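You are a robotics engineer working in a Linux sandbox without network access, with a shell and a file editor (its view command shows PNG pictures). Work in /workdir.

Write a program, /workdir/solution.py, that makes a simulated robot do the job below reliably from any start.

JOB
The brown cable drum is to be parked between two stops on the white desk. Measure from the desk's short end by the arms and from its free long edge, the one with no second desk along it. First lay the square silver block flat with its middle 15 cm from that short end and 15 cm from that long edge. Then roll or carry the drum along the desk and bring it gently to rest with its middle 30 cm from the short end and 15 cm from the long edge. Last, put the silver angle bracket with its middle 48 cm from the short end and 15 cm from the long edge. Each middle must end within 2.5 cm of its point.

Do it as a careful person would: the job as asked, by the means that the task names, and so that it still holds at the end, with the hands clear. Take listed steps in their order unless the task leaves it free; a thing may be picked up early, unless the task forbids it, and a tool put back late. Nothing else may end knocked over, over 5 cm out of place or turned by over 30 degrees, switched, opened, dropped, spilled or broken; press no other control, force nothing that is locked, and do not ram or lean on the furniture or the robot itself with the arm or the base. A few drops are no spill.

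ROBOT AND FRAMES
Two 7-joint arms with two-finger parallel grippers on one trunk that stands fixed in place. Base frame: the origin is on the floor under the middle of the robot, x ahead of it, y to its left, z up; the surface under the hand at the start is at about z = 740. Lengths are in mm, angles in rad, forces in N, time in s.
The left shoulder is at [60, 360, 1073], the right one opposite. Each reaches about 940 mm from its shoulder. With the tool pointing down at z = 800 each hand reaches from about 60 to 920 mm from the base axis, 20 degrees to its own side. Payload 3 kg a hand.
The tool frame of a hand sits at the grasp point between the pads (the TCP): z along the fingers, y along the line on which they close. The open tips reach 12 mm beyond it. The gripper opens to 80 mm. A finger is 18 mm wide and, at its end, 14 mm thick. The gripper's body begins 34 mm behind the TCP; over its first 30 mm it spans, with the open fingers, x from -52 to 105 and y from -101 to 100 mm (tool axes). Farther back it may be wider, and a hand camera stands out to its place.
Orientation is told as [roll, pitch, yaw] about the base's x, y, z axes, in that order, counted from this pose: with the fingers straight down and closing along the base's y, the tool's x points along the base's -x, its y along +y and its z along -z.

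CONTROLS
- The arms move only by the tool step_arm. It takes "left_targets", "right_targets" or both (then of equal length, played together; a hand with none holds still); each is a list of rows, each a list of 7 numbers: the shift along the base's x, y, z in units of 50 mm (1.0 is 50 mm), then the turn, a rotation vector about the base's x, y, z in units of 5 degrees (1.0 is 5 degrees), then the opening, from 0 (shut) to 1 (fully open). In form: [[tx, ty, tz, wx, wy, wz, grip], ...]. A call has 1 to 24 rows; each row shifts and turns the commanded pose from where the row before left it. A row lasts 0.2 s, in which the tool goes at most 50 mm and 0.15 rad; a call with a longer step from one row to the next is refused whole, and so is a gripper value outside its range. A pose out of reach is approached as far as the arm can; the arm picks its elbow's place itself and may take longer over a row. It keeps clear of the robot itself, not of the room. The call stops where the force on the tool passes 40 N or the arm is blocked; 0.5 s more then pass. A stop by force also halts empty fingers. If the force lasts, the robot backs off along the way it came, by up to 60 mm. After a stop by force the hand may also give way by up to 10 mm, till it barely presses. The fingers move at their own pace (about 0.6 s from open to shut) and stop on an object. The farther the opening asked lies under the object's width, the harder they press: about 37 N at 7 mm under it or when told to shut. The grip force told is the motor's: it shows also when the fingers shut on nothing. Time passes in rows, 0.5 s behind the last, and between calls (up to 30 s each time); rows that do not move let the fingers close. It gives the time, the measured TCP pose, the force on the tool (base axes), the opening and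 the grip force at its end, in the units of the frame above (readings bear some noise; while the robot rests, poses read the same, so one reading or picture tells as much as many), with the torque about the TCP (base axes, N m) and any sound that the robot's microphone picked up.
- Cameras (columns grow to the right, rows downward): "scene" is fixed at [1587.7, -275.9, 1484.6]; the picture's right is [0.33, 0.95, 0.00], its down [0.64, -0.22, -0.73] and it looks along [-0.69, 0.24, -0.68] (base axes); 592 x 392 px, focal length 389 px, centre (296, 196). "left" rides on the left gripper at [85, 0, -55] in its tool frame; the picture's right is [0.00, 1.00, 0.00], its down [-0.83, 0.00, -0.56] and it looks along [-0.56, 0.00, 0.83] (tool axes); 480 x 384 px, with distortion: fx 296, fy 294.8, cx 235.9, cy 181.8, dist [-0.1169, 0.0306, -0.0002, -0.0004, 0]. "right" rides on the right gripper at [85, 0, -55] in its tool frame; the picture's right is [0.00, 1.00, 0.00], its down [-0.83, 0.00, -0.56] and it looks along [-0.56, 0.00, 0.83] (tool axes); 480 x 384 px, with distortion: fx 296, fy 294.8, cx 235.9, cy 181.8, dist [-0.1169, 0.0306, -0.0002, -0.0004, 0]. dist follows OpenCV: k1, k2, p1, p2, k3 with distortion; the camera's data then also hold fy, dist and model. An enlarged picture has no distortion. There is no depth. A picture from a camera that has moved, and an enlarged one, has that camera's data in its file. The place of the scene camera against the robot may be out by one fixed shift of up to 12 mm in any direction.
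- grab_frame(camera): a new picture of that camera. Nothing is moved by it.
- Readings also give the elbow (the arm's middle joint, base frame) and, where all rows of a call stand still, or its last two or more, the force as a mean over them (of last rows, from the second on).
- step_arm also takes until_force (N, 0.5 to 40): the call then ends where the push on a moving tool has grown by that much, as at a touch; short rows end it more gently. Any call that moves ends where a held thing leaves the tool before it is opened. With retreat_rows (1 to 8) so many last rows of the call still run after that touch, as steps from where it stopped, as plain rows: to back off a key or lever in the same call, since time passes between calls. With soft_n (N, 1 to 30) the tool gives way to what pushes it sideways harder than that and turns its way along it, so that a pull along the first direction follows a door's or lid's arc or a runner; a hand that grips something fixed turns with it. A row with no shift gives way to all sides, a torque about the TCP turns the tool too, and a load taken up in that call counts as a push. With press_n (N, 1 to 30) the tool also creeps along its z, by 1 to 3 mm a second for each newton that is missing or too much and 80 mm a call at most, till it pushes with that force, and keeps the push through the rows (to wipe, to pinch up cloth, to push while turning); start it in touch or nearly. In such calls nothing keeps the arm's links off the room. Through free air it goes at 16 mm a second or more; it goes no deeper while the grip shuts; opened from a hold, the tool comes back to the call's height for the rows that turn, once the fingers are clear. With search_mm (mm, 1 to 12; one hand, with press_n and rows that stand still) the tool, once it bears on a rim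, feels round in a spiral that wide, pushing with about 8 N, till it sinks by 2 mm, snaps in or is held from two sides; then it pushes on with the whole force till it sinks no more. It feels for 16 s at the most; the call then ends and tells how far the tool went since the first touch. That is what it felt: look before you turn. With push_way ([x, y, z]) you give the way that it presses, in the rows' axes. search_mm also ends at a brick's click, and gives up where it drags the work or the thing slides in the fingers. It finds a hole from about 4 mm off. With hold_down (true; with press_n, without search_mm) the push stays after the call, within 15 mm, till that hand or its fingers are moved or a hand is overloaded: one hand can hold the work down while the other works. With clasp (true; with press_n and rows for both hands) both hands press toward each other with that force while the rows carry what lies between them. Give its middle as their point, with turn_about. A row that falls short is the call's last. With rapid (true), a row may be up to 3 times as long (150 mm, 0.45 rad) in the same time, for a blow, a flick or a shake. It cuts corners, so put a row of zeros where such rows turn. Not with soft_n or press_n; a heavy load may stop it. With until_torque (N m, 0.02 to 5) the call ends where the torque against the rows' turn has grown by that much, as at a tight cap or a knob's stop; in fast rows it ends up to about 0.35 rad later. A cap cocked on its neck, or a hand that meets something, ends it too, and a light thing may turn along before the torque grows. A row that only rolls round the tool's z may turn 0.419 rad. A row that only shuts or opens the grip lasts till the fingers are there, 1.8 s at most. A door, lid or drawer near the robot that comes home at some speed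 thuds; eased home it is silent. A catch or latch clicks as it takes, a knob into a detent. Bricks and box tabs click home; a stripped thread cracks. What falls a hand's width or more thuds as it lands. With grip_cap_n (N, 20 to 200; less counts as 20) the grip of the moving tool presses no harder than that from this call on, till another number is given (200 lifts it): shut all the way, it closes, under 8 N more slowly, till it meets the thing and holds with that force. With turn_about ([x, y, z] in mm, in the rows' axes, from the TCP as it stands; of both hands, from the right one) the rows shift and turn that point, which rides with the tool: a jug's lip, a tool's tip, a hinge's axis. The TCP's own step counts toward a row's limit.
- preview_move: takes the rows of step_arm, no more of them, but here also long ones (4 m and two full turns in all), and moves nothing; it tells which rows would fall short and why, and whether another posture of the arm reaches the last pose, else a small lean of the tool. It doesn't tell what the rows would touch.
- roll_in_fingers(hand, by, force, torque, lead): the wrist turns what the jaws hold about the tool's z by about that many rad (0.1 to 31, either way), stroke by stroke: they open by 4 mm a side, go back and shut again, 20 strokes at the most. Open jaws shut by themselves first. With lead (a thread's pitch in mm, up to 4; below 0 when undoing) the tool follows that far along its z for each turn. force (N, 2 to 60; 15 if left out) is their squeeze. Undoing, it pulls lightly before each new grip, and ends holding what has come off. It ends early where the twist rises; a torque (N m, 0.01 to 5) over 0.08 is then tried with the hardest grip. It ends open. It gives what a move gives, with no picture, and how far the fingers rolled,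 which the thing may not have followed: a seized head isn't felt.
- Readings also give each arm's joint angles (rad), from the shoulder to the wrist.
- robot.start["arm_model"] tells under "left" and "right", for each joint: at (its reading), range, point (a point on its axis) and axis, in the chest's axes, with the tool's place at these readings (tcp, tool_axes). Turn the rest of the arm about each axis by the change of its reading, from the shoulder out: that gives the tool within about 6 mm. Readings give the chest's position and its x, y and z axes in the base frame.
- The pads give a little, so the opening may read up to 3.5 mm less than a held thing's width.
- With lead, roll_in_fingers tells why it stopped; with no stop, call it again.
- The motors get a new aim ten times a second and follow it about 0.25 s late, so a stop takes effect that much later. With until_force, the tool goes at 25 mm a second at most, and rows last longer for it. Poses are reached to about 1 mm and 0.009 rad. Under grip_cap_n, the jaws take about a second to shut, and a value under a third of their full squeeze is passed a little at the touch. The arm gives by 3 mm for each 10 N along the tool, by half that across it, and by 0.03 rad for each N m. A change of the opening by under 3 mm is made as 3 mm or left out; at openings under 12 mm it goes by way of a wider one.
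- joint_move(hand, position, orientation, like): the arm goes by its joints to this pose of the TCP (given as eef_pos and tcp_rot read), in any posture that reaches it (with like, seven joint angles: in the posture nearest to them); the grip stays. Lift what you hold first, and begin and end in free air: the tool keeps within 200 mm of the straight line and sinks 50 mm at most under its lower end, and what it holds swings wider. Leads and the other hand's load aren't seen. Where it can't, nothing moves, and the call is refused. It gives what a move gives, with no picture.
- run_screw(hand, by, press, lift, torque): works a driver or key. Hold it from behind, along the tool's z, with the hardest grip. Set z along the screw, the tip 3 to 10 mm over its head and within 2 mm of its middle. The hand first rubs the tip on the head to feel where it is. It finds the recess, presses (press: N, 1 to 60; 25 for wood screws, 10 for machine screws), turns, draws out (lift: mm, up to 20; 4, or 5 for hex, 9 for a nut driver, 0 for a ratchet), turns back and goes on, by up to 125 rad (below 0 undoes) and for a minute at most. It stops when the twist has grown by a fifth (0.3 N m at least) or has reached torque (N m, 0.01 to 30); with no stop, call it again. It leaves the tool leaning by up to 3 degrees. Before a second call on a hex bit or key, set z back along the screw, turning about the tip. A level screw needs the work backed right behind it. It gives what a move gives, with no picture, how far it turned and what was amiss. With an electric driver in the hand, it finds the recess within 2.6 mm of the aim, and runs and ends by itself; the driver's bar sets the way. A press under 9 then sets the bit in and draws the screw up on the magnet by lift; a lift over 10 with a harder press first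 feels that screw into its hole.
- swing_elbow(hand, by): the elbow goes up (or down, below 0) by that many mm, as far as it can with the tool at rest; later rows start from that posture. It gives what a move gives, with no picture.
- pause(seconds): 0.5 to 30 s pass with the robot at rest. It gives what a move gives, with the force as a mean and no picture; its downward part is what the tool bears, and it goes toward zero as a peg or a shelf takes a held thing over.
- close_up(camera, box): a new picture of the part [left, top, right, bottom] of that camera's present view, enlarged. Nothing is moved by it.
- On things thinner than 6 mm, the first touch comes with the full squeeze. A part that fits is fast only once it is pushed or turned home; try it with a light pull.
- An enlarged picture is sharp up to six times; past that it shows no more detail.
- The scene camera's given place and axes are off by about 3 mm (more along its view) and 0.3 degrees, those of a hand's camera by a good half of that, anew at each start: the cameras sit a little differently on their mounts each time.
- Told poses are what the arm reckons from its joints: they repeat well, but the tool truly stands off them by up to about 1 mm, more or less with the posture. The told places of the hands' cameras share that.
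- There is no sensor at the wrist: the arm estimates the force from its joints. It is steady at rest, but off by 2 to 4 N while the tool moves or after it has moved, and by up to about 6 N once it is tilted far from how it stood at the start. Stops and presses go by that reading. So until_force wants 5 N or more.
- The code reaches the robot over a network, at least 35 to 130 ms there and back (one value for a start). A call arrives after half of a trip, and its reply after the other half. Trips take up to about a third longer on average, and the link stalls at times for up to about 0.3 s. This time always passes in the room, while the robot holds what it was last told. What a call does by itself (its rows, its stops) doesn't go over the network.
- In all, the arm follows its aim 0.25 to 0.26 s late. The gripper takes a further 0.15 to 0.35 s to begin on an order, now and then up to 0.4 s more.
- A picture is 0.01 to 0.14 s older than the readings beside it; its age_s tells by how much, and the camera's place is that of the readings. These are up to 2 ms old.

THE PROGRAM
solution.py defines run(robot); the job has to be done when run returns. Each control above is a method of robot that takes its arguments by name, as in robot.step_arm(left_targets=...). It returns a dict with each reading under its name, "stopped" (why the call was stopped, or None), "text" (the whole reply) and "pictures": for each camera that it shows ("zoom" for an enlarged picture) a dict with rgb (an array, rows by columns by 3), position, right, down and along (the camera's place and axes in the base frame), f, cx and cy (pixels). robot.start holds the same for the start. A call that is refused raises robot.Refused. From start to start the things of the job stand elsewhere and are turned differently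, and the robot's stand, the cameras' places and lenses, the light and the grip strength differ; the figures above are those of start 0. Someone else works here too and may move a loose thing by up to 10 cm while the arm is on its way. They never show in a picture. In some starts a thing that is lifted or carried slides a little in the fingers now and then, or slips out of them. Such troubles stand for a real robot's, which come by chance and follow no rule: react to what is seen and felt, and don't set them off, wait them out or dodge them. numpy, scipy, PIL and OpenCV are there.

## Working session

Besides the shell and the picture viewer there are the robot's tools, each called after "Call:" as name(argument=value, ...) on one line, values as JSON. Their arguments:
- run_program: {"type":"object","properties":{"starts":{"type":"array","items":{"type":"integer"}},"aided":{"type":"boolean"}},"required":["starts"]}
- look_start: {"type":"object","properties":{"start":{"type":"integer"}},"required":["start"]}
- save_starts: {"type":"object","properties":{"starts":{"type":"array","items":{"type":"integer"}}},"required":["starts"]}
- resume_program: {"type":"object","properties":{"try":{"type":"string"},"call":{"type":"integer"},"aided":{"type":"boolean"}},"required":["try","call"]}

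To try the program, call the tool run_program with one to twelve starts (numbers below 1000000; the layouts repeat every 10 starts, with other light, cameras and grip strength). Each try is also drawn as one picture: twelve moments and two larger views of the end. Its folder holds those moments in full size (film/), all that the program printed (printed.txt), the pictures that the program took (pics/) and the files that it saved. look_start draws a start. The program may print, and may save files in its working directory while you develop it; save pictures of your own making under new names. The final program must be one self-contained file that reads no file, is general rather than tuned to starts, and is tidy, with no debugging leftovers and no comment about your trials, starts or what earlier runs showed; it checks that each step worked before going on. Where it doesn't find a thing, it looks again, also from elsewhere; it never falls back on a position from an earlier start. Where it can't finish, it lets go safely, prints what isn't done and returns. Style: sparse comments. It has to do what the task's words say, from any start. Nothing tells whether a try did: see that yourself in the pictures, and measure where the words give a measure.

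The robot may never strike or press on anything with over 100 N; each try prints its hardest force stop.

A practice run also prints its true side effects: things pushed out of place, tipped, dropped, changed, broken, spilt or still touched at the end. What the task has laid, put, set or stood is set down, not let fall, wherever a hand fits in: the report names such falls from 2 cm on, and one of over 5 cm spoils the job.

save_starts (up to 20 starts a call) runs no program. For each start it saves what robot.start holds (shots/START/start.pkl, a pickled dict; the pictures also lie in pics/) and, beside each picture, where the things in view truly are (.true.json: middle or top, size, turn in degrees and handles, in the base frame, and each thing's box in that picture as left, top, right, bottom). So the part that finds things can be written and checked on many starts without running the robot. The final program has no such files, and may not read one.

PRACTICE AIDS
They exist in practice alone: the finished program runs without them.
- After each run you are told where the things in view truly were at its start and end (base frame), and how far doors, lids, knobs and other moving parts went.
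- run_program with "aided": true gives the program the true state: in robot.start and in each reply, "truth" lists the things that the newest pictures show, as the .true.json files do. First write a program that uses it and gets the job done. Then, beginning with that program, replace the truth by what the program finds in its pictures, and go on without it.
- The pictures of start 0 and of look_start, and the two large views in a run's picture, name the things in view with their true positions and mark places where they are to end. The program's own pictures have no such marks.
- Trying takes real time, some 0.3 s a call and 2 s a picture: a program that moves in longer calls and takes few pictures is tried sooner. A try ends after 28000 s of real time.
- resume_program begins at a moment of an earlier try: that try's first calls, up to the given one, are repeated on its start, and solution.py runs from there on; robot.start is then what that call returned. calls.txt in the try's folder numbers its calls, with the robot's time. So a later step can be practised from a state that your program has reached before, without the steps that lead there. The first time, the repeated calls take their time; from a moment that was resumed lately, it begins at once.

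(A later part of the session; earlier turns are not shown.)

```bash
cd /workdir/runs && cat 013_start42/notes.txt; cat 012_start42/notes.txt | cut -c1-260; cat 011_start42/notes.txt | cut -c1-260
```

```text
0 a=-4 -3,z1,t4 -> rest 38,z2,t19 | v0 z=948.2 dxy=[0.4, 0.2] F=[-0.4, -0.4, 3.2] None 43,z0,t23 rest 43,z0,t23 | a=0 -1,z1,t22 -> rest 0,z2,t23
1 a=10 -1,z3,t33 -> rest -6,z2,t30 | v1 z=948.5 dxy=[0.8, 0.1] F=[-0.3, -0.4, 8.2] None -18,z0,t23 rest -18,z0,t23 | a=0 1,z0,t22 -> rest -1,z2,t21
2 a=-5 -1,z2,t15 -> rest 19,z2,t27 | v2 z=948.5 dxy=[0.4, 0.4] F=[0.1, -1.4, 7.7] None 12,z0,t23 rest 12,z0,t23 | a=0 3,z0,t23 -> rest 3,z2,t23
3 a=6 2,z2,t29 -> rest -8,z2,t23 | v0 z=948.4 dxy=[0.5, 0.0] F=[-0.6, -1.6, 3.9] None -9,z0,t23 rest -9,z0,t23 | a=0 0,z0,t23 -> rest 0,z2,t23
4 a=11 1,z3,t34 -> rest 1,z2,t33 | v1 z=952.1 dxy=[1.8, -0.2] F=[2.4, -1.1, 8.4] None 1,z2,t34 rest -8,z2,t29 | a=0 -1,z2,t29 -> rest -10,z2,t24
5 a=4 2,z2,t28 -> rest -27,z2,t12 | v2 z=952.2 dxy=[1.5, -0.2] F=[1.8, 0.5, 9.6] None -26,z2,t12 rest 27,z2,t42 | a=0 1,z1,t43 -> rest 36,z2,t62
6 a=-10 -3,z2,t52 -> rest -8,z2,t49 | v0 z=948.6 dxy=[0.7, 0.3] F=[1.0, -0.6, 4.0] None -15,z0,t45 rest -16,z0,t45 | a=0 -0,z1,t45 -> rest -0,z2,t45
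7 a=-4 -4,z2,t41 -> rest 37,z2,t64 | v1 z=949.1 dxy=[-0.3, -0.3] F=[-1.5, -0.5, 7.6] None 44,z0,t69 rest 42,z0,t68 | a=0 0,z0,t68 -> rest -1,z2,t67
8 a=-2 0,z1,t65 -> rest 53,z2,t95 | v2 z=948.4 dxy=[0.7, -0.8] F=[0.5, -0.8, 7.8] None -41,z0,t90 rest -40,z0,t90 | a=0 4,z1,t90 -> rest 4,z2,t90
0 a=-4 0/0,z1,t4 -> rest 17/1,z2,t6
     d=-17 touch z=949.6 F=[1.6, -1.0, -2.5] True 8/1,z0,t1 rolled F=[1.4, -0.6, -2.3] 7/1,z0,t0 up 7/1,z0,t0 rest 7/1,z0,t0
     d=43 touch z=948.5 F=[2.3, -1.4, -1.0] True 7/1,z0,t0 rolled F=[0.5, 0.2, 1.3] 46/1,z0,t23 up 46/1,z0,t23 rest 46/1,z0,t23
1 a=6 -1/-0,z2,t29 -> rest -9/-0,z2,t24
     d=9 touch z=948.5 F=[0.6, -2.1, -2.0] True -11/-0,z0,t23 rolled F=[0.3, -0.4, 1.8] -8/-0,z1,t24 up -2/-0,z2,t28 rest -2/-0,z2,t28
     d=-15 touch z=949.4 F=[1.3, -0.9, -2.2] True -11/-0,z0,t22 rolled F=[0.3, -1.7, 0.3] -15/-0,z1,t20 up -14/-0,z2,t21 rest -14/-0,z2,t21
2 a=4 -1/-1,z1,t24 -> rest -31/-1,z2,t7
     d=31 touch z=951.0 F=[1.6, 0.2, -2.0] True -43/-1,z0,t0 rolled F=[1.6, -1.3, -1.0] -43/-1,z0,t0 up -43/-1,z0,t0 rest -43/-1,z0,t0
     d=-13 touch z=948.4 F=[0.7, -1.2, -0.5] True -43/-1,z0,t0 rolled F=[3.0, -0.6, 3.8] -53/-1,z1,t6 up -15/-1,z2,t16 rest -11/-1,z2,t18
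3 a=-10 0/0,z2,t8 -> rest 17/0,z2,t18
     d=-17 touch z=949.0 F=[0.1, -1.7, -0.9] True 25/0,z0,t23 rolled F=[1.1, -1.8, -1.5] 25/0,z0,t23 up 25/0,z0,t23 rest 25/0,z0,t23
     d=8 touch z=948.5 F=[1.2, 0.0, -0.9] True 25/0,z0,t23 rolled F=[0.0, 0.0, 5.6] 32/0,z1,t27 up 45/0,z2,t34 rest 58/0,z2,t42
4 a=-6 1/1,z2,t36 -> rest 7/1,z2,t39
     d=-7 touch z=948.6 F=[1.1, -1.2, -1.9] True 17/1,z0,t45 rolled F=[1.8, -0.7, -0.2] 12/1,z1,t42 up -1/1,z2,t35 rest -1/1,z2,t35
     d=-42 touch z=949.9 F=[0.5, -0.1, -0.6] True -1/1,z2,t35 rolled F=[1.2, -1.2, -2.4] -22/1,z0,t23 up -22/1,z0,t23 rest -22/1,z0,t23
5 a=-2 1/1,z1,t20 -> rest 32/1,z2,t38
     d=-32 touch z=950.7 F=[1.6, 1.3, -2.0] True 47/1,z1,t47 rolled F=[1.5, -0.6, -2.5] 54/1,z2,t51 up 54/1,z2,t51 rest 54/1,z2,t51
     d=-36 touch z=948.4 F=[1.1, -0.8, -1.1] True 36/1,z2,t41 rolled F=[0.1, -1.3, 0.9] 6/1,z0,t23 up 4/1,z0,t23 rest 4/1,z0,t23
6 a=-5 1/0,z2,t17 -> rest 24/1,z2,t30
     d=-24 touch z=949.8 F=[0.5, 0.2, -2.1] True 11/1,z0,t23 rolled F=[0.7, 0.1, -2.9] 11/1,z0,t23 up 11/1,z0,t23 rest 11/1,z0,t23
     d=-34 touch z=948.3 F=[1.6, 0.0, -1.8] True 11/1,z0,t23 rolled F=[1.5, -0.5, 3.5] -18/1,z1,t6 up -56/1,z2,t16 rest -61/1,z2,t18
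0 a=-8 -1,2,8 -> t=22.5 26,2,7 | 29,2,9 | 31,2,10 | 33,2,11 | 36,2,13 | 38,2,14 | 39,2,14 | 41,2,15 | 42,2,16 | 43,2,17 | 44,2,17 | 44,2,17 | 45,2,18 | 45,2,18 | 45,2,18 | 45,2,18 | 45,2,18 t=24.5 45,2,18
1 a=-5 -1,2,14 -> t=37.4 30,2,31 | 32,2,33 | 34,2,34 | 36,2,35 | 38,2,36 | 40,2,37 | 42,2,38 | 43,2,39 | 44,2,40 | 45,2,40 | 46,2,41 | 46,2,41 | 47,2,41 | 47,2,41 | 47,2,41 | 47,2,41 | 47,2,41 t=39.4 47,2,41
2 a=-2 -1,2,39 -> t=52.3 10,2,45 | 10,2,45 | 10,2,45 | 10,2,45 | 10,2,45 | 10,2,45 | 10,2,45 | 10,2,45 | 10,2,45 | 10,2,45 | 10,2,45 | 10,2,45 | 10,2,45 | 10,2,45 | 10,2,45 | 10,2,45 | 10,2,45 t=54.3 10,2,45
3 a=6 -1,2,51 -> t=68.4 -21,2,40 | -22,2,39 | -22,2,39 | -22,2,39 | -22,2,39 | -22,2,39 | -22,2,39 | -22,2,39 | -22,2,39 | -22,2,39 | -22,2,39 | -22,2,39 | -22,2,39 | -22,2,39 | -22,2,39 | -22,2,39 | -22,2,39 t=70.4 -22,2,39
4 a=7 0,0,46 -> t=83.4 -10,2,41 | -10,2,41 | -10,2,41 | -10,2,41 | -10,2,41 | -10,2,41 | -10,2,41 | -10,2,41 | -10,2,41 | -10,2,41 | -10,2,41 | -10,2,41 | -10,2,41 | -10,2,41 | -10,2,41 | -10,2,41 | -10,2,41 t=85.4 -10,2,41
5 a=-7 1,2,33 -> t=98.1 -5,2,30 | -6,2,29 | -6,2,29 | -7,2,29 | -7,2,29 | -7,2,29 | -7,2,29 | -7,2,29 | -7,2,29 | -7,2,29 | -7,2,29 | -7,2,29 | -7,2,29 | -7,2,29 | -7,2,29 | -7,2,29 | -7,2,29 t=100.1 -7,2,29
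6 a=5 0,2,34 -> t=112.3 -3,2,32 | -4,2,31 | -5,2,30 | -7,2,30 | -7,2,29 | -8,2,29 | -8,2,29 | -9,2,29 | -9,2,29 | -9,2,29 | -9,2,29 | -9,2,29 | -9,2,29 | -9,2,29 | -9,2,29 | -9,2,29 | -9,2,29 t=114.3 -9,2,29
7 a=2 1,2,30 -> t=126.5 -4,2,26 | -4,2,26 | -4,2,26 | -4,2,26 | -4,2,26 | -4,2,26 | -4,2,26 | -4,2,26 | -4,2,26 | -4,2,26 | -4,2,26 | -4,2,26 | -4,2,26 | -4,2,26 | -4,2,26 | -4,2,26 | -4,2,26 t=128.5 -4,2,26
8 a=1 1,2,27 -> t=140.7 -13,2,20 | -13,2,20 | -13,2,20 | -13,2,20 | -13,2,20 | -13,2,20 | -13,2,20 | -13,2,20 | -13,2,20 | -13,2,20 | -13,2,20 | -13,2,20 | -13,2,20 | -13,2,20 | -13,2,20 | -13,2,20 | -13,2,20 t=142.7 -13,2,20
9 a=-4 1,2,16 -> t=155.1 34,2,35 | 36,2,36 | 37,2,37 | 39,2,38 | 40,2,39 | 41,2,39 | 43,2,40 | 43,2,40 | 44,2,41 | 44,2,41 | 44,2,41 | 44,2,41 | 44,2,41 | 44,2,41 | 44,2,41 | 44,2,41 | 44,2,41 t=157.1 44,2,41
10 a=2 0,1,44 -> t=169.9 7,2,48 | 7,2,48 | 7,2,48 | 7,2,48 | 7,2,48 | 7,2,48 | 7,2,48 | 7,2,48 | 7,2,48 | 7,2,48 | 7,2,48 | 7,2,48 | 7,2,48 | 7,2,48 | 7,2,48 | 7,2,48 | 7,2,48 t=171.9 7,2,48
11 a=-2 -1,0,46 -> t=185.8 -21,2,35 | -21,2,35 | -21,2,35 | -21,2,35 | -21,2,35 | -21,2,35 | -21,2,35 | -21,2,35 | -21,2,35 | -21,2,35 | -21,2,35 | -21,2,35 | -21,2,35 | -21,2,35 | -21,2,35 | -21,2,35 | -21,2,35 t=187.8 -21,2,35
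```

View /workdir/runs/016_start60/film.png

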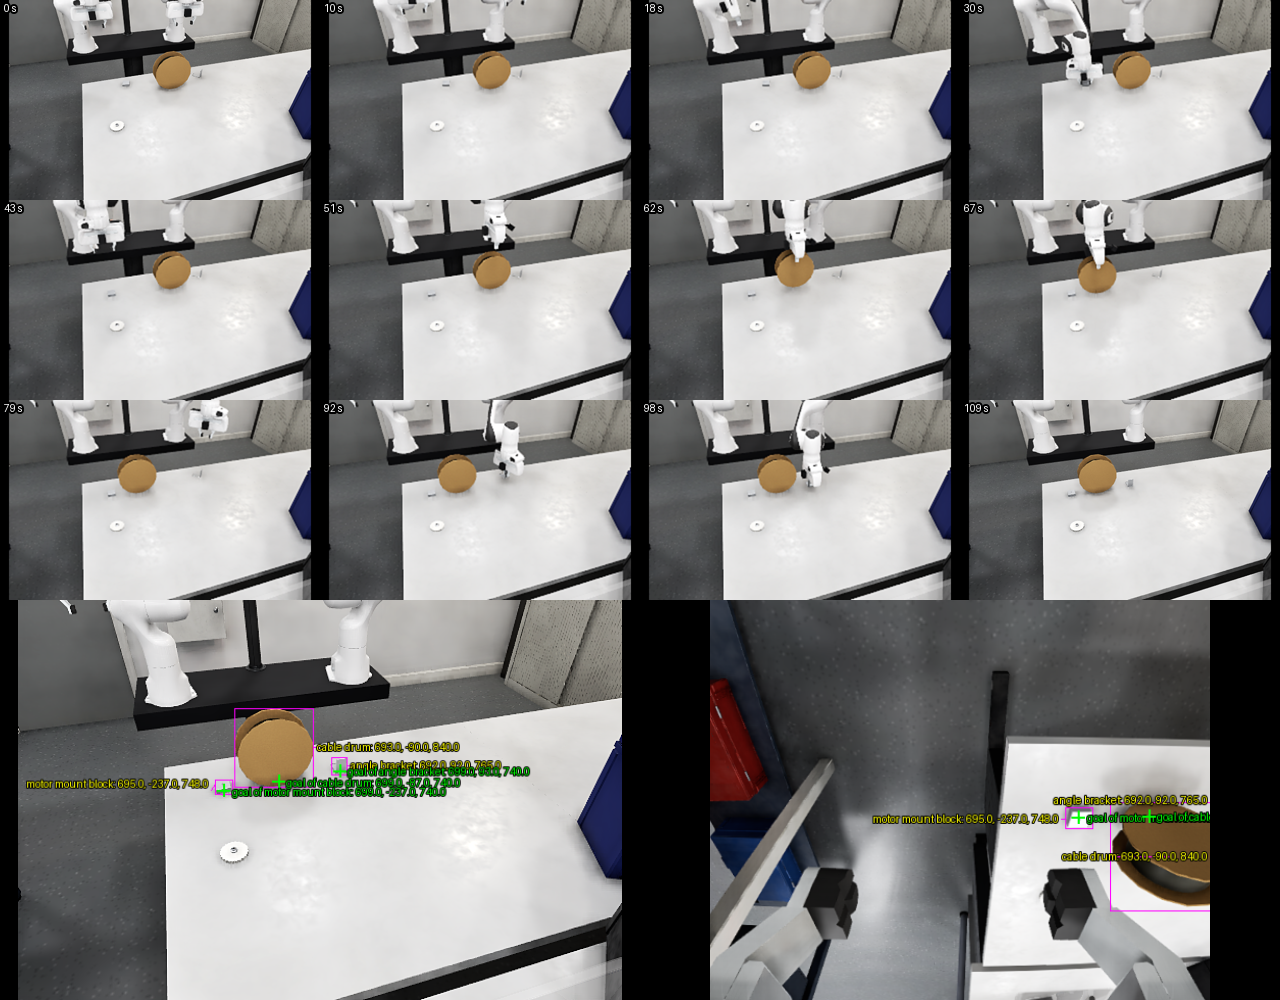

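Call:
run_program(starts=[66,67,68,69,70,71,72,73,74,75,76,77], aided=true)

```text
start 66: the program ran to its end; ended at 130 s after 91 calls; force stops 0; side effects: none; picture: runs/017_start66/film.png
truly, at the start (base frame, mm): motor mount block middle [802.0, -78.0, 748.0], turned -56.0 degrees; white desk top [900.0, 0.0, 740.0], turned 90.0 degrees; cable drum middle [853.0, 101.0, 838.0], turned 90.0 degrees; angle bracket middle [747.0, 328.0, 765.0], turned -35.0 degrees
truly, at the end (base frame, mm): motor mount block middle [691.0, -338.0, 748.0], turned -90.0 degrees; white desk top [900.0, 0.0, 740.0], turned 90.0 degrees; cable drum middle [691.0, -188.0, 838.0], turned 90.0 degrees; angle bracket middle [690.0, -9.0, 765.0], turned -90.0 degrees
The block stands 2 mm from its point.
The drum stands 1 mm from its point.
The bracket stands 1 mm from its point.
Done.

start 67: the program ran to its end; ended at 116 s after 71 calls; force stops 0; side effects: none; picture: runs/017_start67/film.png
truly, at the start (base frame, mm): motor mount block middle [688.0, -245.0, 748.0], turned 67.0 degrees; white desk top [900.0, 0.0, 740.0], turned 90.0 degrees; cable drum middle [779.0, -78.0, 838.0], turned 90.0 degrees; angle bracket middle [743.0, 400.0, 765.0], turned -51.0 degrees
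truly, at the end (base frame, mm): motor mount block middle [694.0, -330.0, 748.0], turned 90.0 degrees; white desk top [900.0, 0.0, 740.0], turned 90.0 degrees; cable drum middle [694.0, -185.0, 838.0], turned 91.0 degrees; angle bracket middle [693.0, -2.0, 765.0], turned -90.0 degrees
The block stands 1 mm from its point.
The drum stands 1 mm from its point.
The bracket stands 1 mm from its point.
Done.

start 68: the program ran to its end; ended at 209 s after 133 calls; force stops 0; side effects: none; picture: runs/017_start68/film.png
truly, at the start (base frame, mm): motor mount block middle [539.0, -56.0, 748.0], turned -100.0 degrees; white desk top [700.0, -200.0, 740.0], turned 0.0 degrees; cable drum middle [750.0, -64.0, 838.0], turned 0.0 degrees; angle bracket middle [756.0, 20.0, 765.0], turned 126.0 degrees; nylon gear middle [360.0, -250.0, 747.0], turned 0.0 degrees
truly, at the end (base frame, mm): motor mount block middle [362.0, 5.0, 748.0], turned -90.0 degrees; white desk top [700.0, -200.0, 740.0], turned 0.0 degrees; cable drum middle [521.0, 2.0, 838.0], turned -1.0 degrees; angle bracket middle [695.0, 5.0, 765.0], turned 30.0 degrees
Looking again: the block is no longer where it was.
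Looking again: the block is not in the fingers.
The block stands 0 mm from its point.
The drum stands 2 mm from its point.
The bracket stands 3 mm from its point.
Done.

start 69: the program ran to its end; ended at 145 s after 87 calls; force stops 0; side effects: none; picture: runs/017_start69/film.png
truly, at the start (base frame, mm): motor mount block middle [580.0, -188.0, 748.0], turned -170.0 degrees; white desk top [700.0, -150.0, 740.0], turned 0.0 degrees; cable drum middle [828.0, -380.0, 838.0], turned 0.0 degrees; angle bracket middle [650.0, -109.0, 765.0], turned 64.0 degrees; nylon gear middle [450.0, -338.0, 747.0], turned 0.0 degrees
truly, at the end (base frame, mm): motor mount block middle [365.0, 55.0, 748.0], turned 180.0 degrees; white desk top [700.0, -150.0, 740.0], turned 0.0 degrees; cable drum middle [520.0, 55.0, 840.0], turned 0.0 degrees; angle bracket middle [695.0, 54.0, 765.0], turned 61.0 degrees; nylon gear middle [450.0, -338.0, 747.0], turned 0.0 degrees
The block stands 1 mm from its point.
The drum stands 1 mm from its point.
The bracket stands 0 mm from its point.
Done.

start 70: the program ran to its end; ended at 191 s after 137 calls; force stops 0; side effects: none; picture: runs/017_start70/film.png
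truly, at the start (base frame, mm): motor mount block middle [622.0, -146.0, 748.0], turned -13.0 degrees; white desk top [900.0, 100.0, 740.0], turned 90.0 degrees; cable drum middle [707.0, 99.0, 838.0], turned 90.0 degrees; angle bracket middle [649.0, 286.0, 765.0], turned 135.0 degrees
truly, at the end (base frame, mm): motor mount block middle [698.0, -232.0, 748.0], turned -1.0 degrees; white desk top [900.0, 100.0, 740.0], turned 90.0 degrees; cable drum middle [694.0, -80.0, 838.0], turned 90.0 degrees; angle bracket middle [694.0, 93.0, 765.0], turned 90.0 degrees
Looking again: a move was stopped (stopped in row 3 (right hand): the held thing left the tool; the commanded pose is now the measured one).
The block stands 4 mm from its point.
Looking again: the drum has slid in the fingers.
The drum stands 1 mm from its point.
The bracket stands 2 mm from its point.
Done.

start 71: the program ran to its end; ended at 119 s after 77 calls; force stops 0; side effects: none; picture: runs/017_start71/film.png
truly, at the start (base frame, mm): motor mount block middle [693.0, -136.0, 748.0], turned -47.0 degrees; white desk top [900.0, 0.0, 740.0], turned 90.0 degrees; cable drum middle [725.0, 66.0, 838.0], turned 90.0 degrees; angle bracket middle [670.0, 335.0, 765.0], turned -46.0 degrees
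truly, at the end (base frame, mm): motor mount block middle [693.0, -336.0, 748.0], turned -90.0 degrees; white desk top [900.0, 0.0, 740.0], turned 90.0 degrees; cable drum middle [694.0, -182.0, 838.0], turned 90.0 degrees; angle bracket middle [692.0, -8.0, 765.0], turned -90.0 degrees
The block stands 2 mm from its point.
The drum stands 1 mm from its point.
The bracket stands 1 mm from its point.
Done.

start 72: the program ran to its end; ended at 147 s after 92 calls; force stops 0; side effects: none; picture: runs/017_start72/film.png
truly, at the start (base frame, mm): motor mount block middle [571.0, 15.0, 748.0], turned 46.0 degrees; white desk top [700.0, -250.0, 740.0], turned 0.0 degrees; cable drum middle [617.0, -363.0, 838.0], turned 0.0 degrees; angle bracket middle [861.0, -183.0, 765.0], turned -62.0 degrees; nylon gear middle [383.0, -300.0, 747.0], turned 0.0 degrees
truly, at the end (base frame, mm): motor mount block middle [364.0, -47.0, 748.0], turned 90.0 degrees; white desk top [700.0, -250.0, 740.0], turned 0.0 degrees; cable drum middle [518.0, -46.0, 838.0], turned 0.0 degrees; angle bracket middle [690.0, -47.0, 765.0], turned 74.0 degrees; nylon gear middle [383.0, -300.0, 747.0], turned 0.0 degrees
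The block stands 2 mm from its point.
The drum stands 0 mm from its point.
The bracket stands 4 mm from its point.
Done.

start 73: the program ran to its end; ended at 148 s after 100 calls; force stops 0; side effects: none; picture: runs/017_start73/film.png
truly, at the start (base frame, mm): motor mount block middle [598.0, 86.0, 748.0], turned 60.0 degrees; white desk top [900.0, 0.0, 740.0], turned 90.0 degrees; cable drum middle [845.0, 146.0, 838.0], turned 90.0 degrees; angle bracket middle [690.0, 242.0, 765.0], turned 159.0 degrees
truly, at the end (base frame, mm): motor mount block middle [698.0, -335.0, 748.0], turned 90.0 degrees; white desk top [900.0, 0.0, 740.0], turned 90.0 degrees; cable drum middle [696.0, -182.0, 838.0], turned 90.0 degrees; angle bracket middle [694.0, -6.0, 765.0], turned 90.0 degrees
Looking again: the block is no longer where it was.
The block stands 2 mm from its point.
The drum stands 3 mm from its point.
The bracket stands 1 mm from its point.
Done.

start 74: the program ran to its end; ended at 170 s after 94 calls; force stops 0; side effects: none; picture: runs/017_start74/film.png
truly, at the start (base frame, mm): motor mount block middle [456.0, -18.0, 748.0], turned -159.0 degrees; white desk top [700.0, -200.0, 740.0], turned 0.0 degrees; cable drum middle [642.0, -28.0, 838.0], turned 0.0 degrees; angle bracket middle [779.0, 115.0, 765.0], turned 62.0 degrees; nylon gear middle [450.0, -185.0, 747.0], turned 0.0 degrees
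truly, at the end (base frame, mm): motor mount block middle [366.0, 5.0, 748.0], turned 180.0 degrees; white desk top [700.0, -200.0, 740.0], turned 0.0 degrees; cable drum middle [510.0, 4.0, 838.0], turned 0.0 degrees; angle bracket middle [693.0, 5.0, 765.0], turned 180.0 degrees
The block stands 1 mm from its point.
The drum stands 1 mm from its point.
The bracket stands 1 mm from its point.
Done.

start 75: the program ran to its end; ended at 141 s after 87 calls; force stops 0; side effects: none; picture: runs/017_start75/film.png
truly, at the start (base frame, mm): motor mount block middle [663.0, 18.0, 748.0], turned 129.0 degrees; white desk top [950.0, -50.0, 740.0], turned 90.0 degrees; cable drum middle [748.0, 18.0, 838.0], turned 90.0 degrees; angle bracket middle [698.0, 339.0, 765.0], turned -71.0 degrees
truly, at the end (base frame, mm): motor mount block middle [743.0, -387.0, 748.0], turned 91.0 degrees; white desk top [950.0, -50.0, 740.0], turned 90.0 degrees; cable drum middle [742.0, -241.0, 840.0], turned 90.0 degrees; angle bracket middle [742.0, -57.0, 765.0], turned -90.0 degrees
The block stands 2 mm from its point.
The drum stands 1 mm from its point.
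The bracket stands 1 mm from its point.
Done.

start 76: the program ran to its end; ended at 137 s after 83 calls; force stops 0; side effects: none; picture: runs/017_start76/film.png
truly, at the start (base frame, mm): motor mount block middle [802.0, -78.0, 748.0], turned -56.0 degrees; white desk top [900.0, 0.0, 740.0], turned 90.0 degrees; cable drum middle [853.0, 101.0, 838.0], turned 90.0 degrees; angle bracket middle [747.0, 328.0, 765.0], turned -35.0 degrees; nylon gear middle [950.0, -138.0, 747.0], turned 90.0 degrees
truly, at the end (base frame, mm): motor mount block middle [695.0, -335.0, 748.0], turned -90.0 degrees; white desk top [900.0, 0.0, 740.0], turned 90.0 degrees; cable drum middle [691.0, -181.0, 840.0], turned 90.0 degrees; angle bracket middle [692.0, -8.0, 765.0], turned -90.0 degrees
The block stands 1 mm from its point.
The drum stands 7 mm from its point.
The bracket stands 3 mm from its point.
Done.

start 77: the program ran to its end; ended at 169 s after 115 calls; force stops 0; side effects: none; picture: runs/017_start77/film.png
truly, at the start (base frame, mm): motor mount block middle [688.0, -245.0, 748.0], turned 67.0 degrees; white desk top [900.0, 0.0, 740.0], turned 90.0 degrees; cable drum middle [779.0, -78.0, 838.0], turned 90.0 degrees; angle bracket middle [743.0, 400.0, 765.0], turned -51.0 degrees
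truly, at the end (base frame, mm): motor mount block middle [693.0, -338.0, 748.0], turned 90.0 degrees; white desk top [900.0, 0.0, 740.0], turned 90.0 degrees; cable drum middle [696.0, -188.0, 840.0], turned 91.0 degrees; angle bracket middle [693.0, -6.0, 765.0], turned -89.0 degrees
The block stands 2 mm from its point.
Looking again: the drum has slid in the fingers.
The drum stands 1 mm from its point.
The bracket stands 1 mm from its point.
Done.
```

Call:
run_program(starts=[78,79,80,81,82,83,84,85,86,87,88,89], aided=true)

```text
start 78: the program ran to its end; ended at 207 s after 130 calls; force stops 0; side effects: none; picture: runs/018_start78/film.png
truly, at the start (base frame, mm): motor mount block middle [539.0, -56.0, 748.0], turned -100.0 degrees; white desk top [700.0, -200.0, 740.0], turned 0.0 degrees; cable drum middle [750.0, -64.0, 838.0], turned 0.0 degrees; angle bracket middle [756.0, 20.0, 765.0], turned 126.0 degrees; nylon gear middle [360.0, -250.0, 747.0], turned 0.0 degrees
truly, at the end (base frame, mm): motor mount block middle [366.0, 6.0, 748.0], turned -90.0 degrees; white desk top [700.0, -200.0, 740.0], turned 0.0 degrees; cable drum middle [516.0, 7.0, 840.0], turned -1.0 degrees; angle bracket middle [695.0, 4.0, 765.0], turned 30.0 degrees
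The block stands 1 mm from its point.
Looking again: the drum has slid in the fingers.
The drum stands 2 mm from its point.
The bracket stands 2 mm from its point.
Done.

start 79: the program ran to its end; ended at 411 s after 265 calls; force stops 0; side effects: none; picture: runs/018_start79/film.png
truly, at the start (base frame, mm): motor mount block middle [580.0, -188.0, 748.0], turned -170.0 degrees; white desk top [700.0, -150.0, 740.0], turned 0.0 degrees; cable drum middle [828.0, -380.0, 838.0], turned 0.0 degrees; angle bracket middle [650.0, -109.0, 765.0], turned 64.0 degrees; nylon gear middle [450.0, -338.0, 747.0], turned 0.0 degrees
truly, at the end (base frame, mm): motor mount block middle [365.0, 53.0, 748.0], turned 180.0 degrees; white desk top [700.0, -150.0, 740.0], turned 0.0 degrees; cable drum middle [512.0, 51.0, 838.0], turned -1.0 degrees; angle bracket middle [696.0, 51.0, 765.0], turned 59.0 degrees; nylon gear middle [450.0, -338.0, 747.0], turned 0.0 degrees
The block stands 2 mm from its point.
Looking again: the drum has slid in the fingers.
Looking again: the drum has slid in the fingers.
Looking again: the drum has slid in the fingers.
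The drum stands 3 mm from its point.
Looking again: the right hand fell short of its aim.
Looking again: the right hand fell short of its aim.
Looking again: the right hand fell short of its aim.
Looking again: the right hand fell short of its aim.
Looking again: the right hand fell short of its aim.
Looking again: the right hand fell short of its aim.
The bracket stands 5 mm from its point.
Done.

start 80: the program ran to its end; ended at 127 s after 88 calls; force stops 0; side effects: none; picture: runs/018_start80/film.png
truly, at the start (base frame, mm): motor mount block middle [622.0, -146.0, 748.0], turned -13.0 degrees; white desk top [900.0, 100.0, 740.0], turned 90.0 degrees; cable drum middle [707.0, 99.0, 838.0], turned 90.0 degrees; angle bracket middle [649.0, 286.0, 765.0], turned 135.0 degrees
truly, at the end (base frame, mm): motor mount block middle [694.0, -237.0, 748.0], turned 0.0 degrees; white desk top [900.0, 100.0, 740.0], turned 90.0 degrees; cable drum middle [695.0, -88.0, 838.0], turned 90.0 degrees; angle bracket middle [694.0, 91.0, 765.0], turned 90.0 degrees
Looking again: the block is no longer where it was.
The block stands 1 mm from its point.
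The drum stands 1 mm from its point.
The bracket stands 1 mm from its point.
Done.

start 81: the program ran to its end; ended at 126 s after 82 calls; force stops 0; side effects: none; picture: runs/018_start81/film.png
truly, at the start (base frame, mm): motor mount block middle [693.0, -136.0, 748.0], turned -47.0 degrees; white desk top [900.0, 0.0, 740.0], turned 90.0 degrees; cable drum middle [725.0, 66.0, 838.0], turned 90.0 degrees; angle bracket middle [670.0, 335.0, 765.0], turned -46.0 degrees
truly, at the end (base frame, mm): motor mount block middle [695.0, -338.0, 748.0], turned -90.0 degrees; white desk top [900.0, 0.0, 740.0], turned 90.0 degrees; cable drum middle [691.0, -183.0, 838.0], turned 90.0 degrees; angle bracket middle [691.0, -7.0, 765.0], turned -90.0 degrees
The block stands 3 mm from its point.
The drum stands 1 mm from its point.
The bracket stands 3 mm from its point.
Done.

start 82: the program ran to its end; ended at 152 s after 89 calls; force stops 0; side effects: none; picture: runs/018_start82/film.png
truly, at the start (base frame, mm): motor mount block middle [571.0, 15.0, 748.0], turned 46.0 degrees; white desk top [700.0, -250.0, 740.0], turned 0.0 degrees; cable drum middle [617.0, -363.0, 838.0], turned 0.0 degrees; angle bracket middle [861.0, -183.0, 765.0], turned -62.0 degrees; nylon gear middle [383.0, -300.0, 747.0], turned 0.0 degrees
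truly, at the end (base frame, mm): motor mount block middle [368.0, -52.0, 748.0], turned 90.0 degrees; white desk top [700.0, -250.0, 740.0], turned 0.0 degrees; cable drum middle [511.0, -52.0, 838.0], turned 0.0 degrees; angle bracket middle [694.0, -55.0, 765.0], turned 70.0 degrees; nylon gear middle [383.0, -300.0, 747.0], turned 0.0 degrees
The block stands 1 mm from its point.
The drum stands 3 mm from its point.
The bracket stands 6 mm from its point.
Done.

start 83: the program ran to its end; ended at 125 s after 81 calls; force stops 0; side effects: none; picture: runs/018_start83/film.png
truly, at the start (base frame, mm): motor mount block middle [598.0, 86.0, 748.0], turned 60.0 degrees; white desk top [900.0, 0.0, 740.0], turned 90.0 degrees; cable drum middle [845.0, 146.0, 838.0], turned 90.0 degrees; angle bracket middle [690.0, 242.0, 765.0], turned 159.0 degrees
truly, at the end (base frame, mm): motor mount block middle [698.0, -334.0, 748.0], turned 90.0 degrees; white desk top [900.0, 0.0, 740.0], turned 90.0 degrees; cable drum middle [697.0, -178.0, 838.0], turned 89.0 degrees; angle bracket middle [695.0, -7.0, 765.0], turned 90.0 degrees
The block stands 1 mm from its point.
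The drum stands 7 mm from its point.
The bracket stands 0 mm from its point.
Done.

start 84: the program ran to its end; ended at 262 s after 146 calls; force stops 0; side effects: none; picture: runs/018_start84/film.png
truly, at the start (base frame, mm): motor mount block middle [456.0, -18.0, 748.0], turned -159.0 degrees; white desk top [700.0, -200.0, 740.0], turned 0.0 degrees; cable drum middle [642.0, -28.0, 838.0], turned 0.0 degrees; angle bracket middle [779.0, 115.0, 765.0], turned 62.0 degrees; nylon gear middle [450.0, -185.0, 747.0], turned 0.0 degrees
truly, at the end (base frame, mm): motor mount block middle [365.0, 6.0, 748.0], turned 179.0 degrees; white desk top [700.0, -200.0, 740.0], turned 0.0 degrees; cable drum middle [516.0, 4.0, 838.0], turned 0.0 degrees; angle bracket middle [693.0, 3.0, 765.0], turned 180.0 degrees
Looking again: the block is not in the fingers.
The drum stands 220 mm from its point.
The block stands 2 mm from its point.
The drum stands 1 mm from its point.
The bracket stands 1 mm from its point.
Done.

start 85: the program ran to its end; ended at 133 s after 84 calls; force stops 0; side effects: none; picture: runs/018_start85/film.png
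truly, at the start (base frame, mm): motor mount block middle [663.0, 18.0, 748.0], turned 129.0 degrees; white desk top [950.0, -50.0, 740.0], turned 90.0 degrees; cable drum middle [748.0, 18.0, 838.0], turned 90.0 degrees; angle bracket middle [698.0, 339.0, 765.0], turned -71.0 degrees
truly, at the end (base frame, mm): motor mount block middle [746.0, -386.0, 748.0], turned 59.0 degrees; white desk top [950.0, -50.0, 740.0], turned 90.0 degrees; cable drum middle [746.0, -236.0, 838.0], turned 90.0 degrees; angle bracket middle [745.0, -55.0, 765.0], turned -90.0 degrees
The block stands 3 mm from its point.
The drum stands 2 mm from its point.
The bracket stands 1 mm from its point.
Done.

start 86: the program ran to its end; ended at 155 s after 104 calls; force stops 0; side effects: none; picture: runs/018_start86/film.png
truly, at the start (base frame, mm): motor mount block middle [802.0, -78.0, 748.0], turned -56.0 degrees; white desk top [900.0, 0.0, 740.0], turned 90.0 degrees; cable drum middle [853.0, 101.0, 838.0], turned 90.0 degrees; angle bracket middle [747.0, 328.0, 765.0], turned -35.0 degrees
truly, at the end (base frame, mm): motor mount block middle [696.0, -334.0, 748.0], turned -90.0 degrees; white desk top [900.0, 0.0, 740.0], turned 90.0 degrees; cable drum middle [696.0, -186.0, 838.0], turned 90.0 degrees; angle bracket middle [695.0, -7.0, 765.0], turned -90.0 degrees
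Looking again: the block is not in the fingers.
The block stands 1 mm from its point.
The drum stands 2 mm from its point.
The bracket stands 2 mm from its point.
Done.

start 87: the program ran to its end; ended at 137 s after 93 calls; force stops 0; side effects: none; picture: runs/018_start87/film.png
truly, at the start (base frame, mm): motor mount block middle [688.0, -245.0, 748.0], turned 67.0 degrees; white desk top [900.0, 0.0, 740.0], turned 90.0 degrees; cable drum middle [779.0, -78.0, 838.0], turned 90.0 degrees; angle bracket middle [743.0, 400.0, 765.0], turned -51.0 degrees
truly, at the end (base frame, mm): motor mount block middle [698.0, -334.0, 748.0], turned 89.0 degrees; white desk top [900.0, 0.0, 740.0], turned 90.0 degrees; cable drum middle [699.0, -181.0, 838.0], turned 90.0 degrees; angle bracket middle [697.0, -8.0, 765.0], turned -90.0 degrees
Looking again: the block is no longer where it was.
The block stands 1 mm from its point.
The drum stands 1 mm from its point.
The bracket stands 2 mm from its point.
Done.

start 88: the program ran to its end; ended at 145 s after 88 calls; force stops 0; side effects: none; picture: runs/018_start88/film.png
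truly, at the start (base frame, mm): motor mount block middle [539.0, -56.0, 748.0], turned -100.0 degrees; white desk top [700.0, -200.0, 740.0], turned 0.0 degrees; cable drum middle [750.0, -64.0, 838.0], turned 0.0 degrees; angle bracket middle [756.0, 20.0, 765.0], turned 126.0 degrees; nylon gear middle [360.0, -250.0, 747.0], turned 0.0 degrees
truly, at the end (base frame, mm): motor mount block middle [366.0, 9.0, 748.0], turned -91.0 degrees; white desk top [700.0, -200.0, 740.0], turned 0.0 degrees; cable drum middle [520.0, 7.0, 838.0], turned 0.0 degrees; angle bracket middle [693.0, 6.0, 765.0], turned 30.0 degrees
The block stands 1 mm from its point.
The drum stands 1 mm from its point.
The bracket stands 1 mm from its point.
Done.

start 89: the program ran to its end; ended at 159 s after 97 calls; force stops 0; side effects: none; picture: runs/018_start89/film.png
truly, at the start (base frame, mm): motor mount block middle [580.0, -188.0, 748.0], turned -170.0 degrees; white desk top [700.0, -150.0, 740.0], turned 0.0 degrees; cable drum middle [828.0, -380.0, 838.0], turned 0.0 degrees; angle bracket middle [650.0, -109.0, 765.0], turned 64.0 degrees; nylon gear middle [450.0, -338.0, 747.0], turned 0.0 degrees
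truly, at the end (base frame, mm): motor mount block middle [363.0, 55.0, 748.0], turned 180.0 degrees; white desk top [700.0, -150.0, 740.0], turned 0.0 degrees; cable drum middle [517.0, 55.0, 838.0], turned 0.0 degrees; angle bracket middle [695.0, 53.0, 765.0], turned 64.0 degrees; nylon gear middle [450.0, -338.0, 747.0], turned 0.0 degrees
The block stands 3 mm from its point.
The drum stands 0 mm from its point.
The bracket stands 2 mm from its point.
Done.
```

```bash
cd /workdir/runs && grep -n ">>>\|PLAN" 018_start79/notes.txt | cut -c1-330; echo; n=$(grep -n "fell short" 018_start79/notes.txt | head -1 | cut -d: -f1); sed -n "$((n-22)),$((n+30))p" 018_start79/notes.txt | cut -c1-300
```

```text
39:  PLAN block left open=66 pick=[580.0, -189.0, 754.0] [0.0, 0.0, 11.0] place=[364.0, 53.0, 754.0] [0.0, 0.0, -0.0] via=[] cost=0.1 clutter=[[440.0, -340.0]] corner=[208.9, 207.8] yaw=-0.1
62:>>> The block stands 2 mm from its point.
63:  PLAN drum right open=80 pick=[827.0, -381.0, 909.0] [0.0, 0.0, 0.0] place=[514.0, 52.0, 909.0] [0.0, 0.0, -0.0] via=[[513.0, -158.0, 934.0]] cost=0.2 clutter=[[440.0, -340.0]] corner=[208.9, 207.8] yaw=-0.1
78:>>> Looking again: the drum has slid in the fingers.
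116:  PLAN drum right open=80 pick=[829.0, -389.0, 909.0] [0.0, 0.0, 0.0] place=[514.0, 52.0, 909.0] [0.0, 0.0, -0.0] via=[[513.0, -158.0, 934.0]] cost=0.3 clutter=[[441.0, -340.0]] corner=[208.9, 207.8] yaw=-0.1
131:  PLAN drum right open=80 pick=[826.0, -389.0, 909.0] [0.0, 0.0, 0.0] place=[514.0, 52.0, 909.0] [0.0, 0.0, -0.0] via=[[513.0, -158.0, 934.0]] cost=0.2 clutter=[[441.0, -340.0]] corner=[208.9, 207.8] yaw=-0.1
144:>>> Looking again: the drum has slid in the fingers.
172:  PLAN drum right open=80 pick=[828.0, -389.0, 909.0] [0.0, 0.0, 0.0] place=[514.0, 52.0, 909.0] [0.0, 0.0, -0.0] via=[[513.0, -158.0, 934.0]] cost=0.3 clutter=[[446.0, -335.0]] corner=[208.9, 207.8] yaw=-0.1
187:  PLAN drum right open=80 pick=[824.0, -389.0, 909.0] [0.0, 0.0, 0.0] place=[514.0, 52.0, 909.0] [0.0, 0.0, -0.0] via=[[513.0, -158.0, 934.0]] cost=0.1 clutter=[[446.0, -335.0]] corner=[208.9, 207.8] yaw=-0.1
212:>>> Looking again: the drum has slid in the fingers.
259:  PLAN drum left open=80 pick=[514.0, 38.0, 909.0] [0.0, 0.0, 0.0] place=[514.0, 52.0, 909.0] [0.0, 0.0, -0.0] via=[] cost=0.0 clutter=[[446.0, -335.0]] corner=[208.9, 207.8] yaw=-0.1
276:  PLAN drum left open=80 pick=[515.0, 37.0, 909.0] [0.0, 0.0, 0.0] place=[514.0, 52.0, 909.0] [0.0, 0.0, -0.0] via=[] cost=0.0 clutter=[[446.0, -335.0]] corner=[208.9, 207.8] yaw=-0.1
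299:>>> The drum stands 3 mm from its point.
300:  PLAN bracket right open=56 pick=[666.0, -113.0, 767.0] [0.0, -10.0, 154.0] place=[714.0, 40.0, 767.0] [0.0, -10.0, 150.0] via=[] cost=2.5 clutter=[[446.0, -335.0]] corner=[208.9, 207.8] yaw=-0.1
317:>>> Looking again: the right hand fell short of its aim.
323:>>> Looking again: the right hand fell short of its aim.
325:>>> Looking again: the right hand fell short of its aim.
327:>>> Looking again: the right hand fell short of its aim.
329:>>> Looking again: the right hand fell short of its aim.
331:>>> Looking again: the right hand fell short of its aim.
359:  PLAN bracket right open=56 pick=[700.0, -26.0, 767.0] [0.0, -10.0, 152.0] place=[714.0, 40.0, 767.0] [0.0, -10.0, 150.0] via=[] cost=2.4 clutter=[[446.0, -330.0]] corner=[208.9, 207.8] yaw=-0.1
381:>>> The bracket stands 5 mm from its point.
394:>>> Done.

[200] t=300.4 left n=6 [513, 53, 964] [0, 0, -1] F=[0.0, 1.0, 0.4] w=80.0 g=0.1 q=[0.6, 0.1, 0.0, 2.2, -0.0, 0.8, 0.6]  stop=None
[201] pause {'seconds': 2}
[202] grab_frame {'camera': 'left'}
    fit cable drum n=1 reach=63 at [514.0, 52.0] -> [516.2, 53.5] yaw=-1 score=0.66 err=[4.2, 2.5] dyaw=0.2 z=838.0 tilt=0
>>> The drum stands 3 mm from its point.
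  PLAN bracket right open=56 pick=[666.0, -113.0, 767.0] [0.0, -10.0, 154.0] place=[714.0, 40.0, 767.0] [0.0, -10.0, 150.0] via=[] cost=2.5 clutter=[[446.0, -335.0]] corner=[208.9, 207.8] yaw=-0.1
[203] t=304.8 left n=2 [514, 53, 1000] [0, 0, -1] F=[0.7, 0.9, 1.5] w=80.0 g=0.0 q=[0.5, 0.1, 0.0, 2.2, -0.0, 0.9, 0.6]  stop=None
[204] t=308.8 left n=17 [400, 480, 1150] [0, 0, 0] F=[1.1, 1.1, 0.8] w=80.0 g=0.0 q=[0.2, -0.7, -0.4, 2.5, -0.3, 1.3, -0.1]  stop=None
[205] t=312.6 right n=16 [537, -299, 1075] [0, -5, 77] F=[-1.1, -1.7, 3.5] w=55.7 g=0.1 q=[1.2, -0.5, -1.0, 2.3, -0.4, 1.1, -0.9]  stop=None
[206] t=316.5 right n=16 [674, -118, 1000] [0, -10, 154] F=[0.1, -3.2, 3.0] w=55.7 g=0.1 q=[2.7, -0.8, -2.0, 1.5, -0.6, 1.3, -2.0]  stop=None
[207] close_up {'camera': 'right', 'box': [21, 131, 314, 366]}
    fit cable drum n=1 reach=63 at [516.0, 54.0] -> [510.2, 52.5] yaw=-1 score=0.85 err=[-1.8, 1.5] dyaw=-0.1 z=838.0 tilt=0
[208] close_up {'camera': 'right', 'box': [140, 3, 332, 156]}
    fit angle bracket n=1 reach=30 at [645.0, -103.0] -> [648.0, -108.5] yaw=154 score=0.78 err=[-2.0, 0.5] dyaw=0.5 z=765.0 tilt=0
[209] t=319.2 right n=7 [675, -117, 822] [0, -10, 154] F=[0.6, -3.1, 2.4] w=55.7 g=0.0 q=[2.7, -1.0, -2.2, 1.6, -0.8, 1.1, -1.9]  stop=None
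[210] close_up {'camera': 'right', 'box': [67, 79, 423, 363]}
    fit angle bracket n=1 reach=30 at [648.0, -108.0] -> [648.0, -107.8] yaw=154 score=0.80 err=[-2.0, 1.2] dyaw=-0.3 z=765.0 tilt=0
[211] t=320.7 right n=2 [678, -123, 822] [0, -10, 154] F=[0.1, -2.1, 0.9] w=55.7 g=0.0 q=[2.7, -1.0, -2.2, 1.6, -0.8, 1.1, -1.9]  stop=None
[212] t=323.6 right n=6 [669, -118, 767] [0, -10, 153] F=[-1.8, -1.5, 2.6] w=55.7 g=0.0 q=[2.7, -1.2, -2.2, 1.6, -0.9, 1.0, -1.9] 10 stop=None
[213] t=325.6 right n=4 [669, -118, 767] [0, -10, 153] F=[-1.9, -1.4, 2.6] w=29.4 g=41.0 q=[2.7, -1.2, -2.2, 1.6, -0.9, 1.0, -1.9]  stop=None
[214] t=326.9 right n=3 [669, -119, 792] [0, -10, 153] F=[-1.2, -2.6, -0.1] w=29.4 g=41.0 q=[2.7, -1.1, -2.2, 1.6, -0.9, 1.1, -1.9]  stop=None
[215] t=329.5 right n=16 [696, -20, 792] [0, -10, 152] F=[0.2, -0.8, 0.7] w=29.4 g=40.8 q=[2.9, -1.7, -1.6, 1.2, -1.5, 1.6, -1.7]  stop=None
>>> Looking again: the right hand fell short of its aim.
[216] t=331.8 right n=16 [696, -22, 778] [0, -10, 151] F=[0.3, -1.3, 2.1] w=29.4 g=40.7 q=[2.9, -1.7, -1.6, 1.2, -1.5, 1.5, -1.7] 6 stop=None
[217] t=333.6 right n=10 [696, -23, 767] [0, -10, 151] F=[0.0, -2.3, 3.2] w=29.4 g=40.9 q=[2.9, -1.7, -1.6, 1.2, -1.5, 1.5, -1.7] 6 stop=None
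[218] t=335.5 right n=4 [696, -23, 767] [0, -10, 151] F=[-0.1, -2.4, 3.0] w=56.4 g=0.1 q=[2.9, -1.7, -1.6, 1.2, -1.5, 1.5, -1.7]  stop=None
[219] t=337.3 right n=6 [705, -29, 820] [0, -10, 151] F=[-0.6, -2.1, 2.2] w=56.4 g=0.1 q=[2.9, -1.6, -1.7, 1.2, -1.3, 1.5, -1.7]  stop=None
[220] t=339.1 right n=7 [705, -30, 941] [0, -10, 151] F=[1.6, -0.7, 3.2] w=56.4 g=0.0 q=[2.9, -1.4, -1.6, 1.2, -1.2, 1.6, -1.7]  stop=None
>>> Looking again: the right hand fell short of its aim.
[221] t=339.9 right n=3 [706, -30, 952] [0, -10, 151] F=[-0.9, -1.5, 2.4] w=56.4 g=0.1 q=[2.9, -1.4, -1.6, 1.2, -1.2, 1.6, -1.7]  stop=None
>>> Looking again: the right hand fell short of its aim.
[222] t=340.8 right n=2 [706, -33, 964] [0, -10, 150] F=[-0.2, -1.9, 1.6] w=56.4 g=0.1 q=[2.9, -1.4, -1.6, 1.2, -1.2, 1.6, -1.7]  stop=None
>>> Looking again: the right hand fell short of its aim.
[223] t=341.6 right n=2 [707, -34, 973] [0, -10, 150] F=[-0.2, -1.2, 1.8] w=56.4 g=0.1 q=[2.9, -1.3, -1.6, 1.2, -1.2, 1.7, -1.7]  stop=None
>>> Looking again: the right hand fell short of its aim.
[224] t=342.4 right n=2 [707, -34, 982] [0, -10, 150] F=[-1.1, -0.3, 1.1] w=56.4 g=0.2 q=[2.9, -1.3, -1.6, 1.2, -1.2, 1.7, -1.7]  stop=None
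>>> Looking again: the right hand fell short of its aim.
[225] t=343.5 right n=2 [707, -37, 991] [0, -10, 150] F=[-2.2, 1.0, 1.4] w=56.4 g=0.1 q=[2.9, -1.3, -1.6, 1.2, -1.1, 1.6, -1.7]  stop=None
[226] t=347.3 left n=16 [415, 390, 1165] [0, 12, 0] F=[-0.4, 0.5, 0.5] w=80.0 g=0.1 q=[0.3, -0.5, -0.3, 2.3, -0.1, 1.6, 0.1] | right n=16 [569, -169, 1085] [0, 8, 75] F=[1.1, -0.5, 1.6] w=56.4 g=0.1 q=[2.2, -0.9, -1.4, 1.9, -0.9, 1.6, -0.3]  stop=None
[227] t=351.2 left n=16 [430, 300, 1180] [0, 25, 0] F=[1.0, 1.1, 1.0] w=80.0 g=0.0 q=[0.3, -0.3, -0.2, 2.1, 0.0, 1.8, 0.2] | right n=16 [430, -300, 1180] [0, 25, 0] F=[2.5, -0.8, 1.9] w=56.4 g=0.0 q=[1.6, -0.8, -1.0, 2.0, -0.4, 1.9, 0.7]  stop=None
[228] grab_frame {'camera': 'left'}
[229] grab_frame {'camera': 'right'}
[230] t=353.5 left n=7 [600, 249, 1150] [0, 6, 0] F=[-0.2, 0.9, 0.9] w=80.0 g=0.1 q=[0.4, 0.0, -0.2, 1.8, 0.0, 1.4, 0.2] | right n=7 [601, -250, 1150] [0, 6, 0] F=[-1.5, -2.0, 2.2] w=56.4 g=0.0 q=[2.0, -0.6, -1.5, 1.8, -0.6, 1.6, 0.6]  stop=None
[231] grab_frame {'camera': 'left'}
[232] grab_frame {'camera': 'right'}
[233] grab_frame {'camera': 'scene'}
    fit cable drum n=1 reach=105 at [498.0, 53.0] -> [509.7, 57.3] yaw=-1 score=0.78 err=[-2.3, 6.3] dyaw=-0.1 z=838.0 tilt=0
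    fit cable drum n=1 reach=105 at [511.0, 31.0] -> [512.3, 48.8] yaw=0 score=0.63 err=[0.3, -2.2] dyaw=1.0 z=838.0 tilt=0
    fit cable drum n=1 reach=105 at [543.0, 61.0] -> [511.2, 56.7] yaw=-1 score=0.66 err=[-0.8, 5.7] dyaw=-0.1 z=838.0 tilt=0
    fit cable drum n=1 reach=105 at [541.0, 13.0] -> [512.9, 49.5] yaw=0 score=0.27 err=[0.9, -1.5] dyaw=1.0 z=838.0 tilt=0
    fit cable drum n=1 reach=105 at [511.0, 34.0] -> [512.3, 41.3] yaw=-1 score=0.75 err=[0.3, -9.7] dyaw=-0.1 z=838.0 tilt=0
[234] t=357.8 right n=11 [399, -480, 1150] [0, 0, 0] F=[-0.5, 0.0, 2.9] w=56.4 g=0.0 q=[1.0, -1.2, -0.8, 2.4, -0.8, 1.7, 0.4]  stop=None
[235] t=360.4 left n=9 [483, 51, 1120] [0, 11, 0] F=[-0.4, 1.8, 1.2] w=80.0 g=0.0 q=[0.5, -0.0, 0.0, 1.9, 0.1, 1.4, 0.6]  stop=None
```

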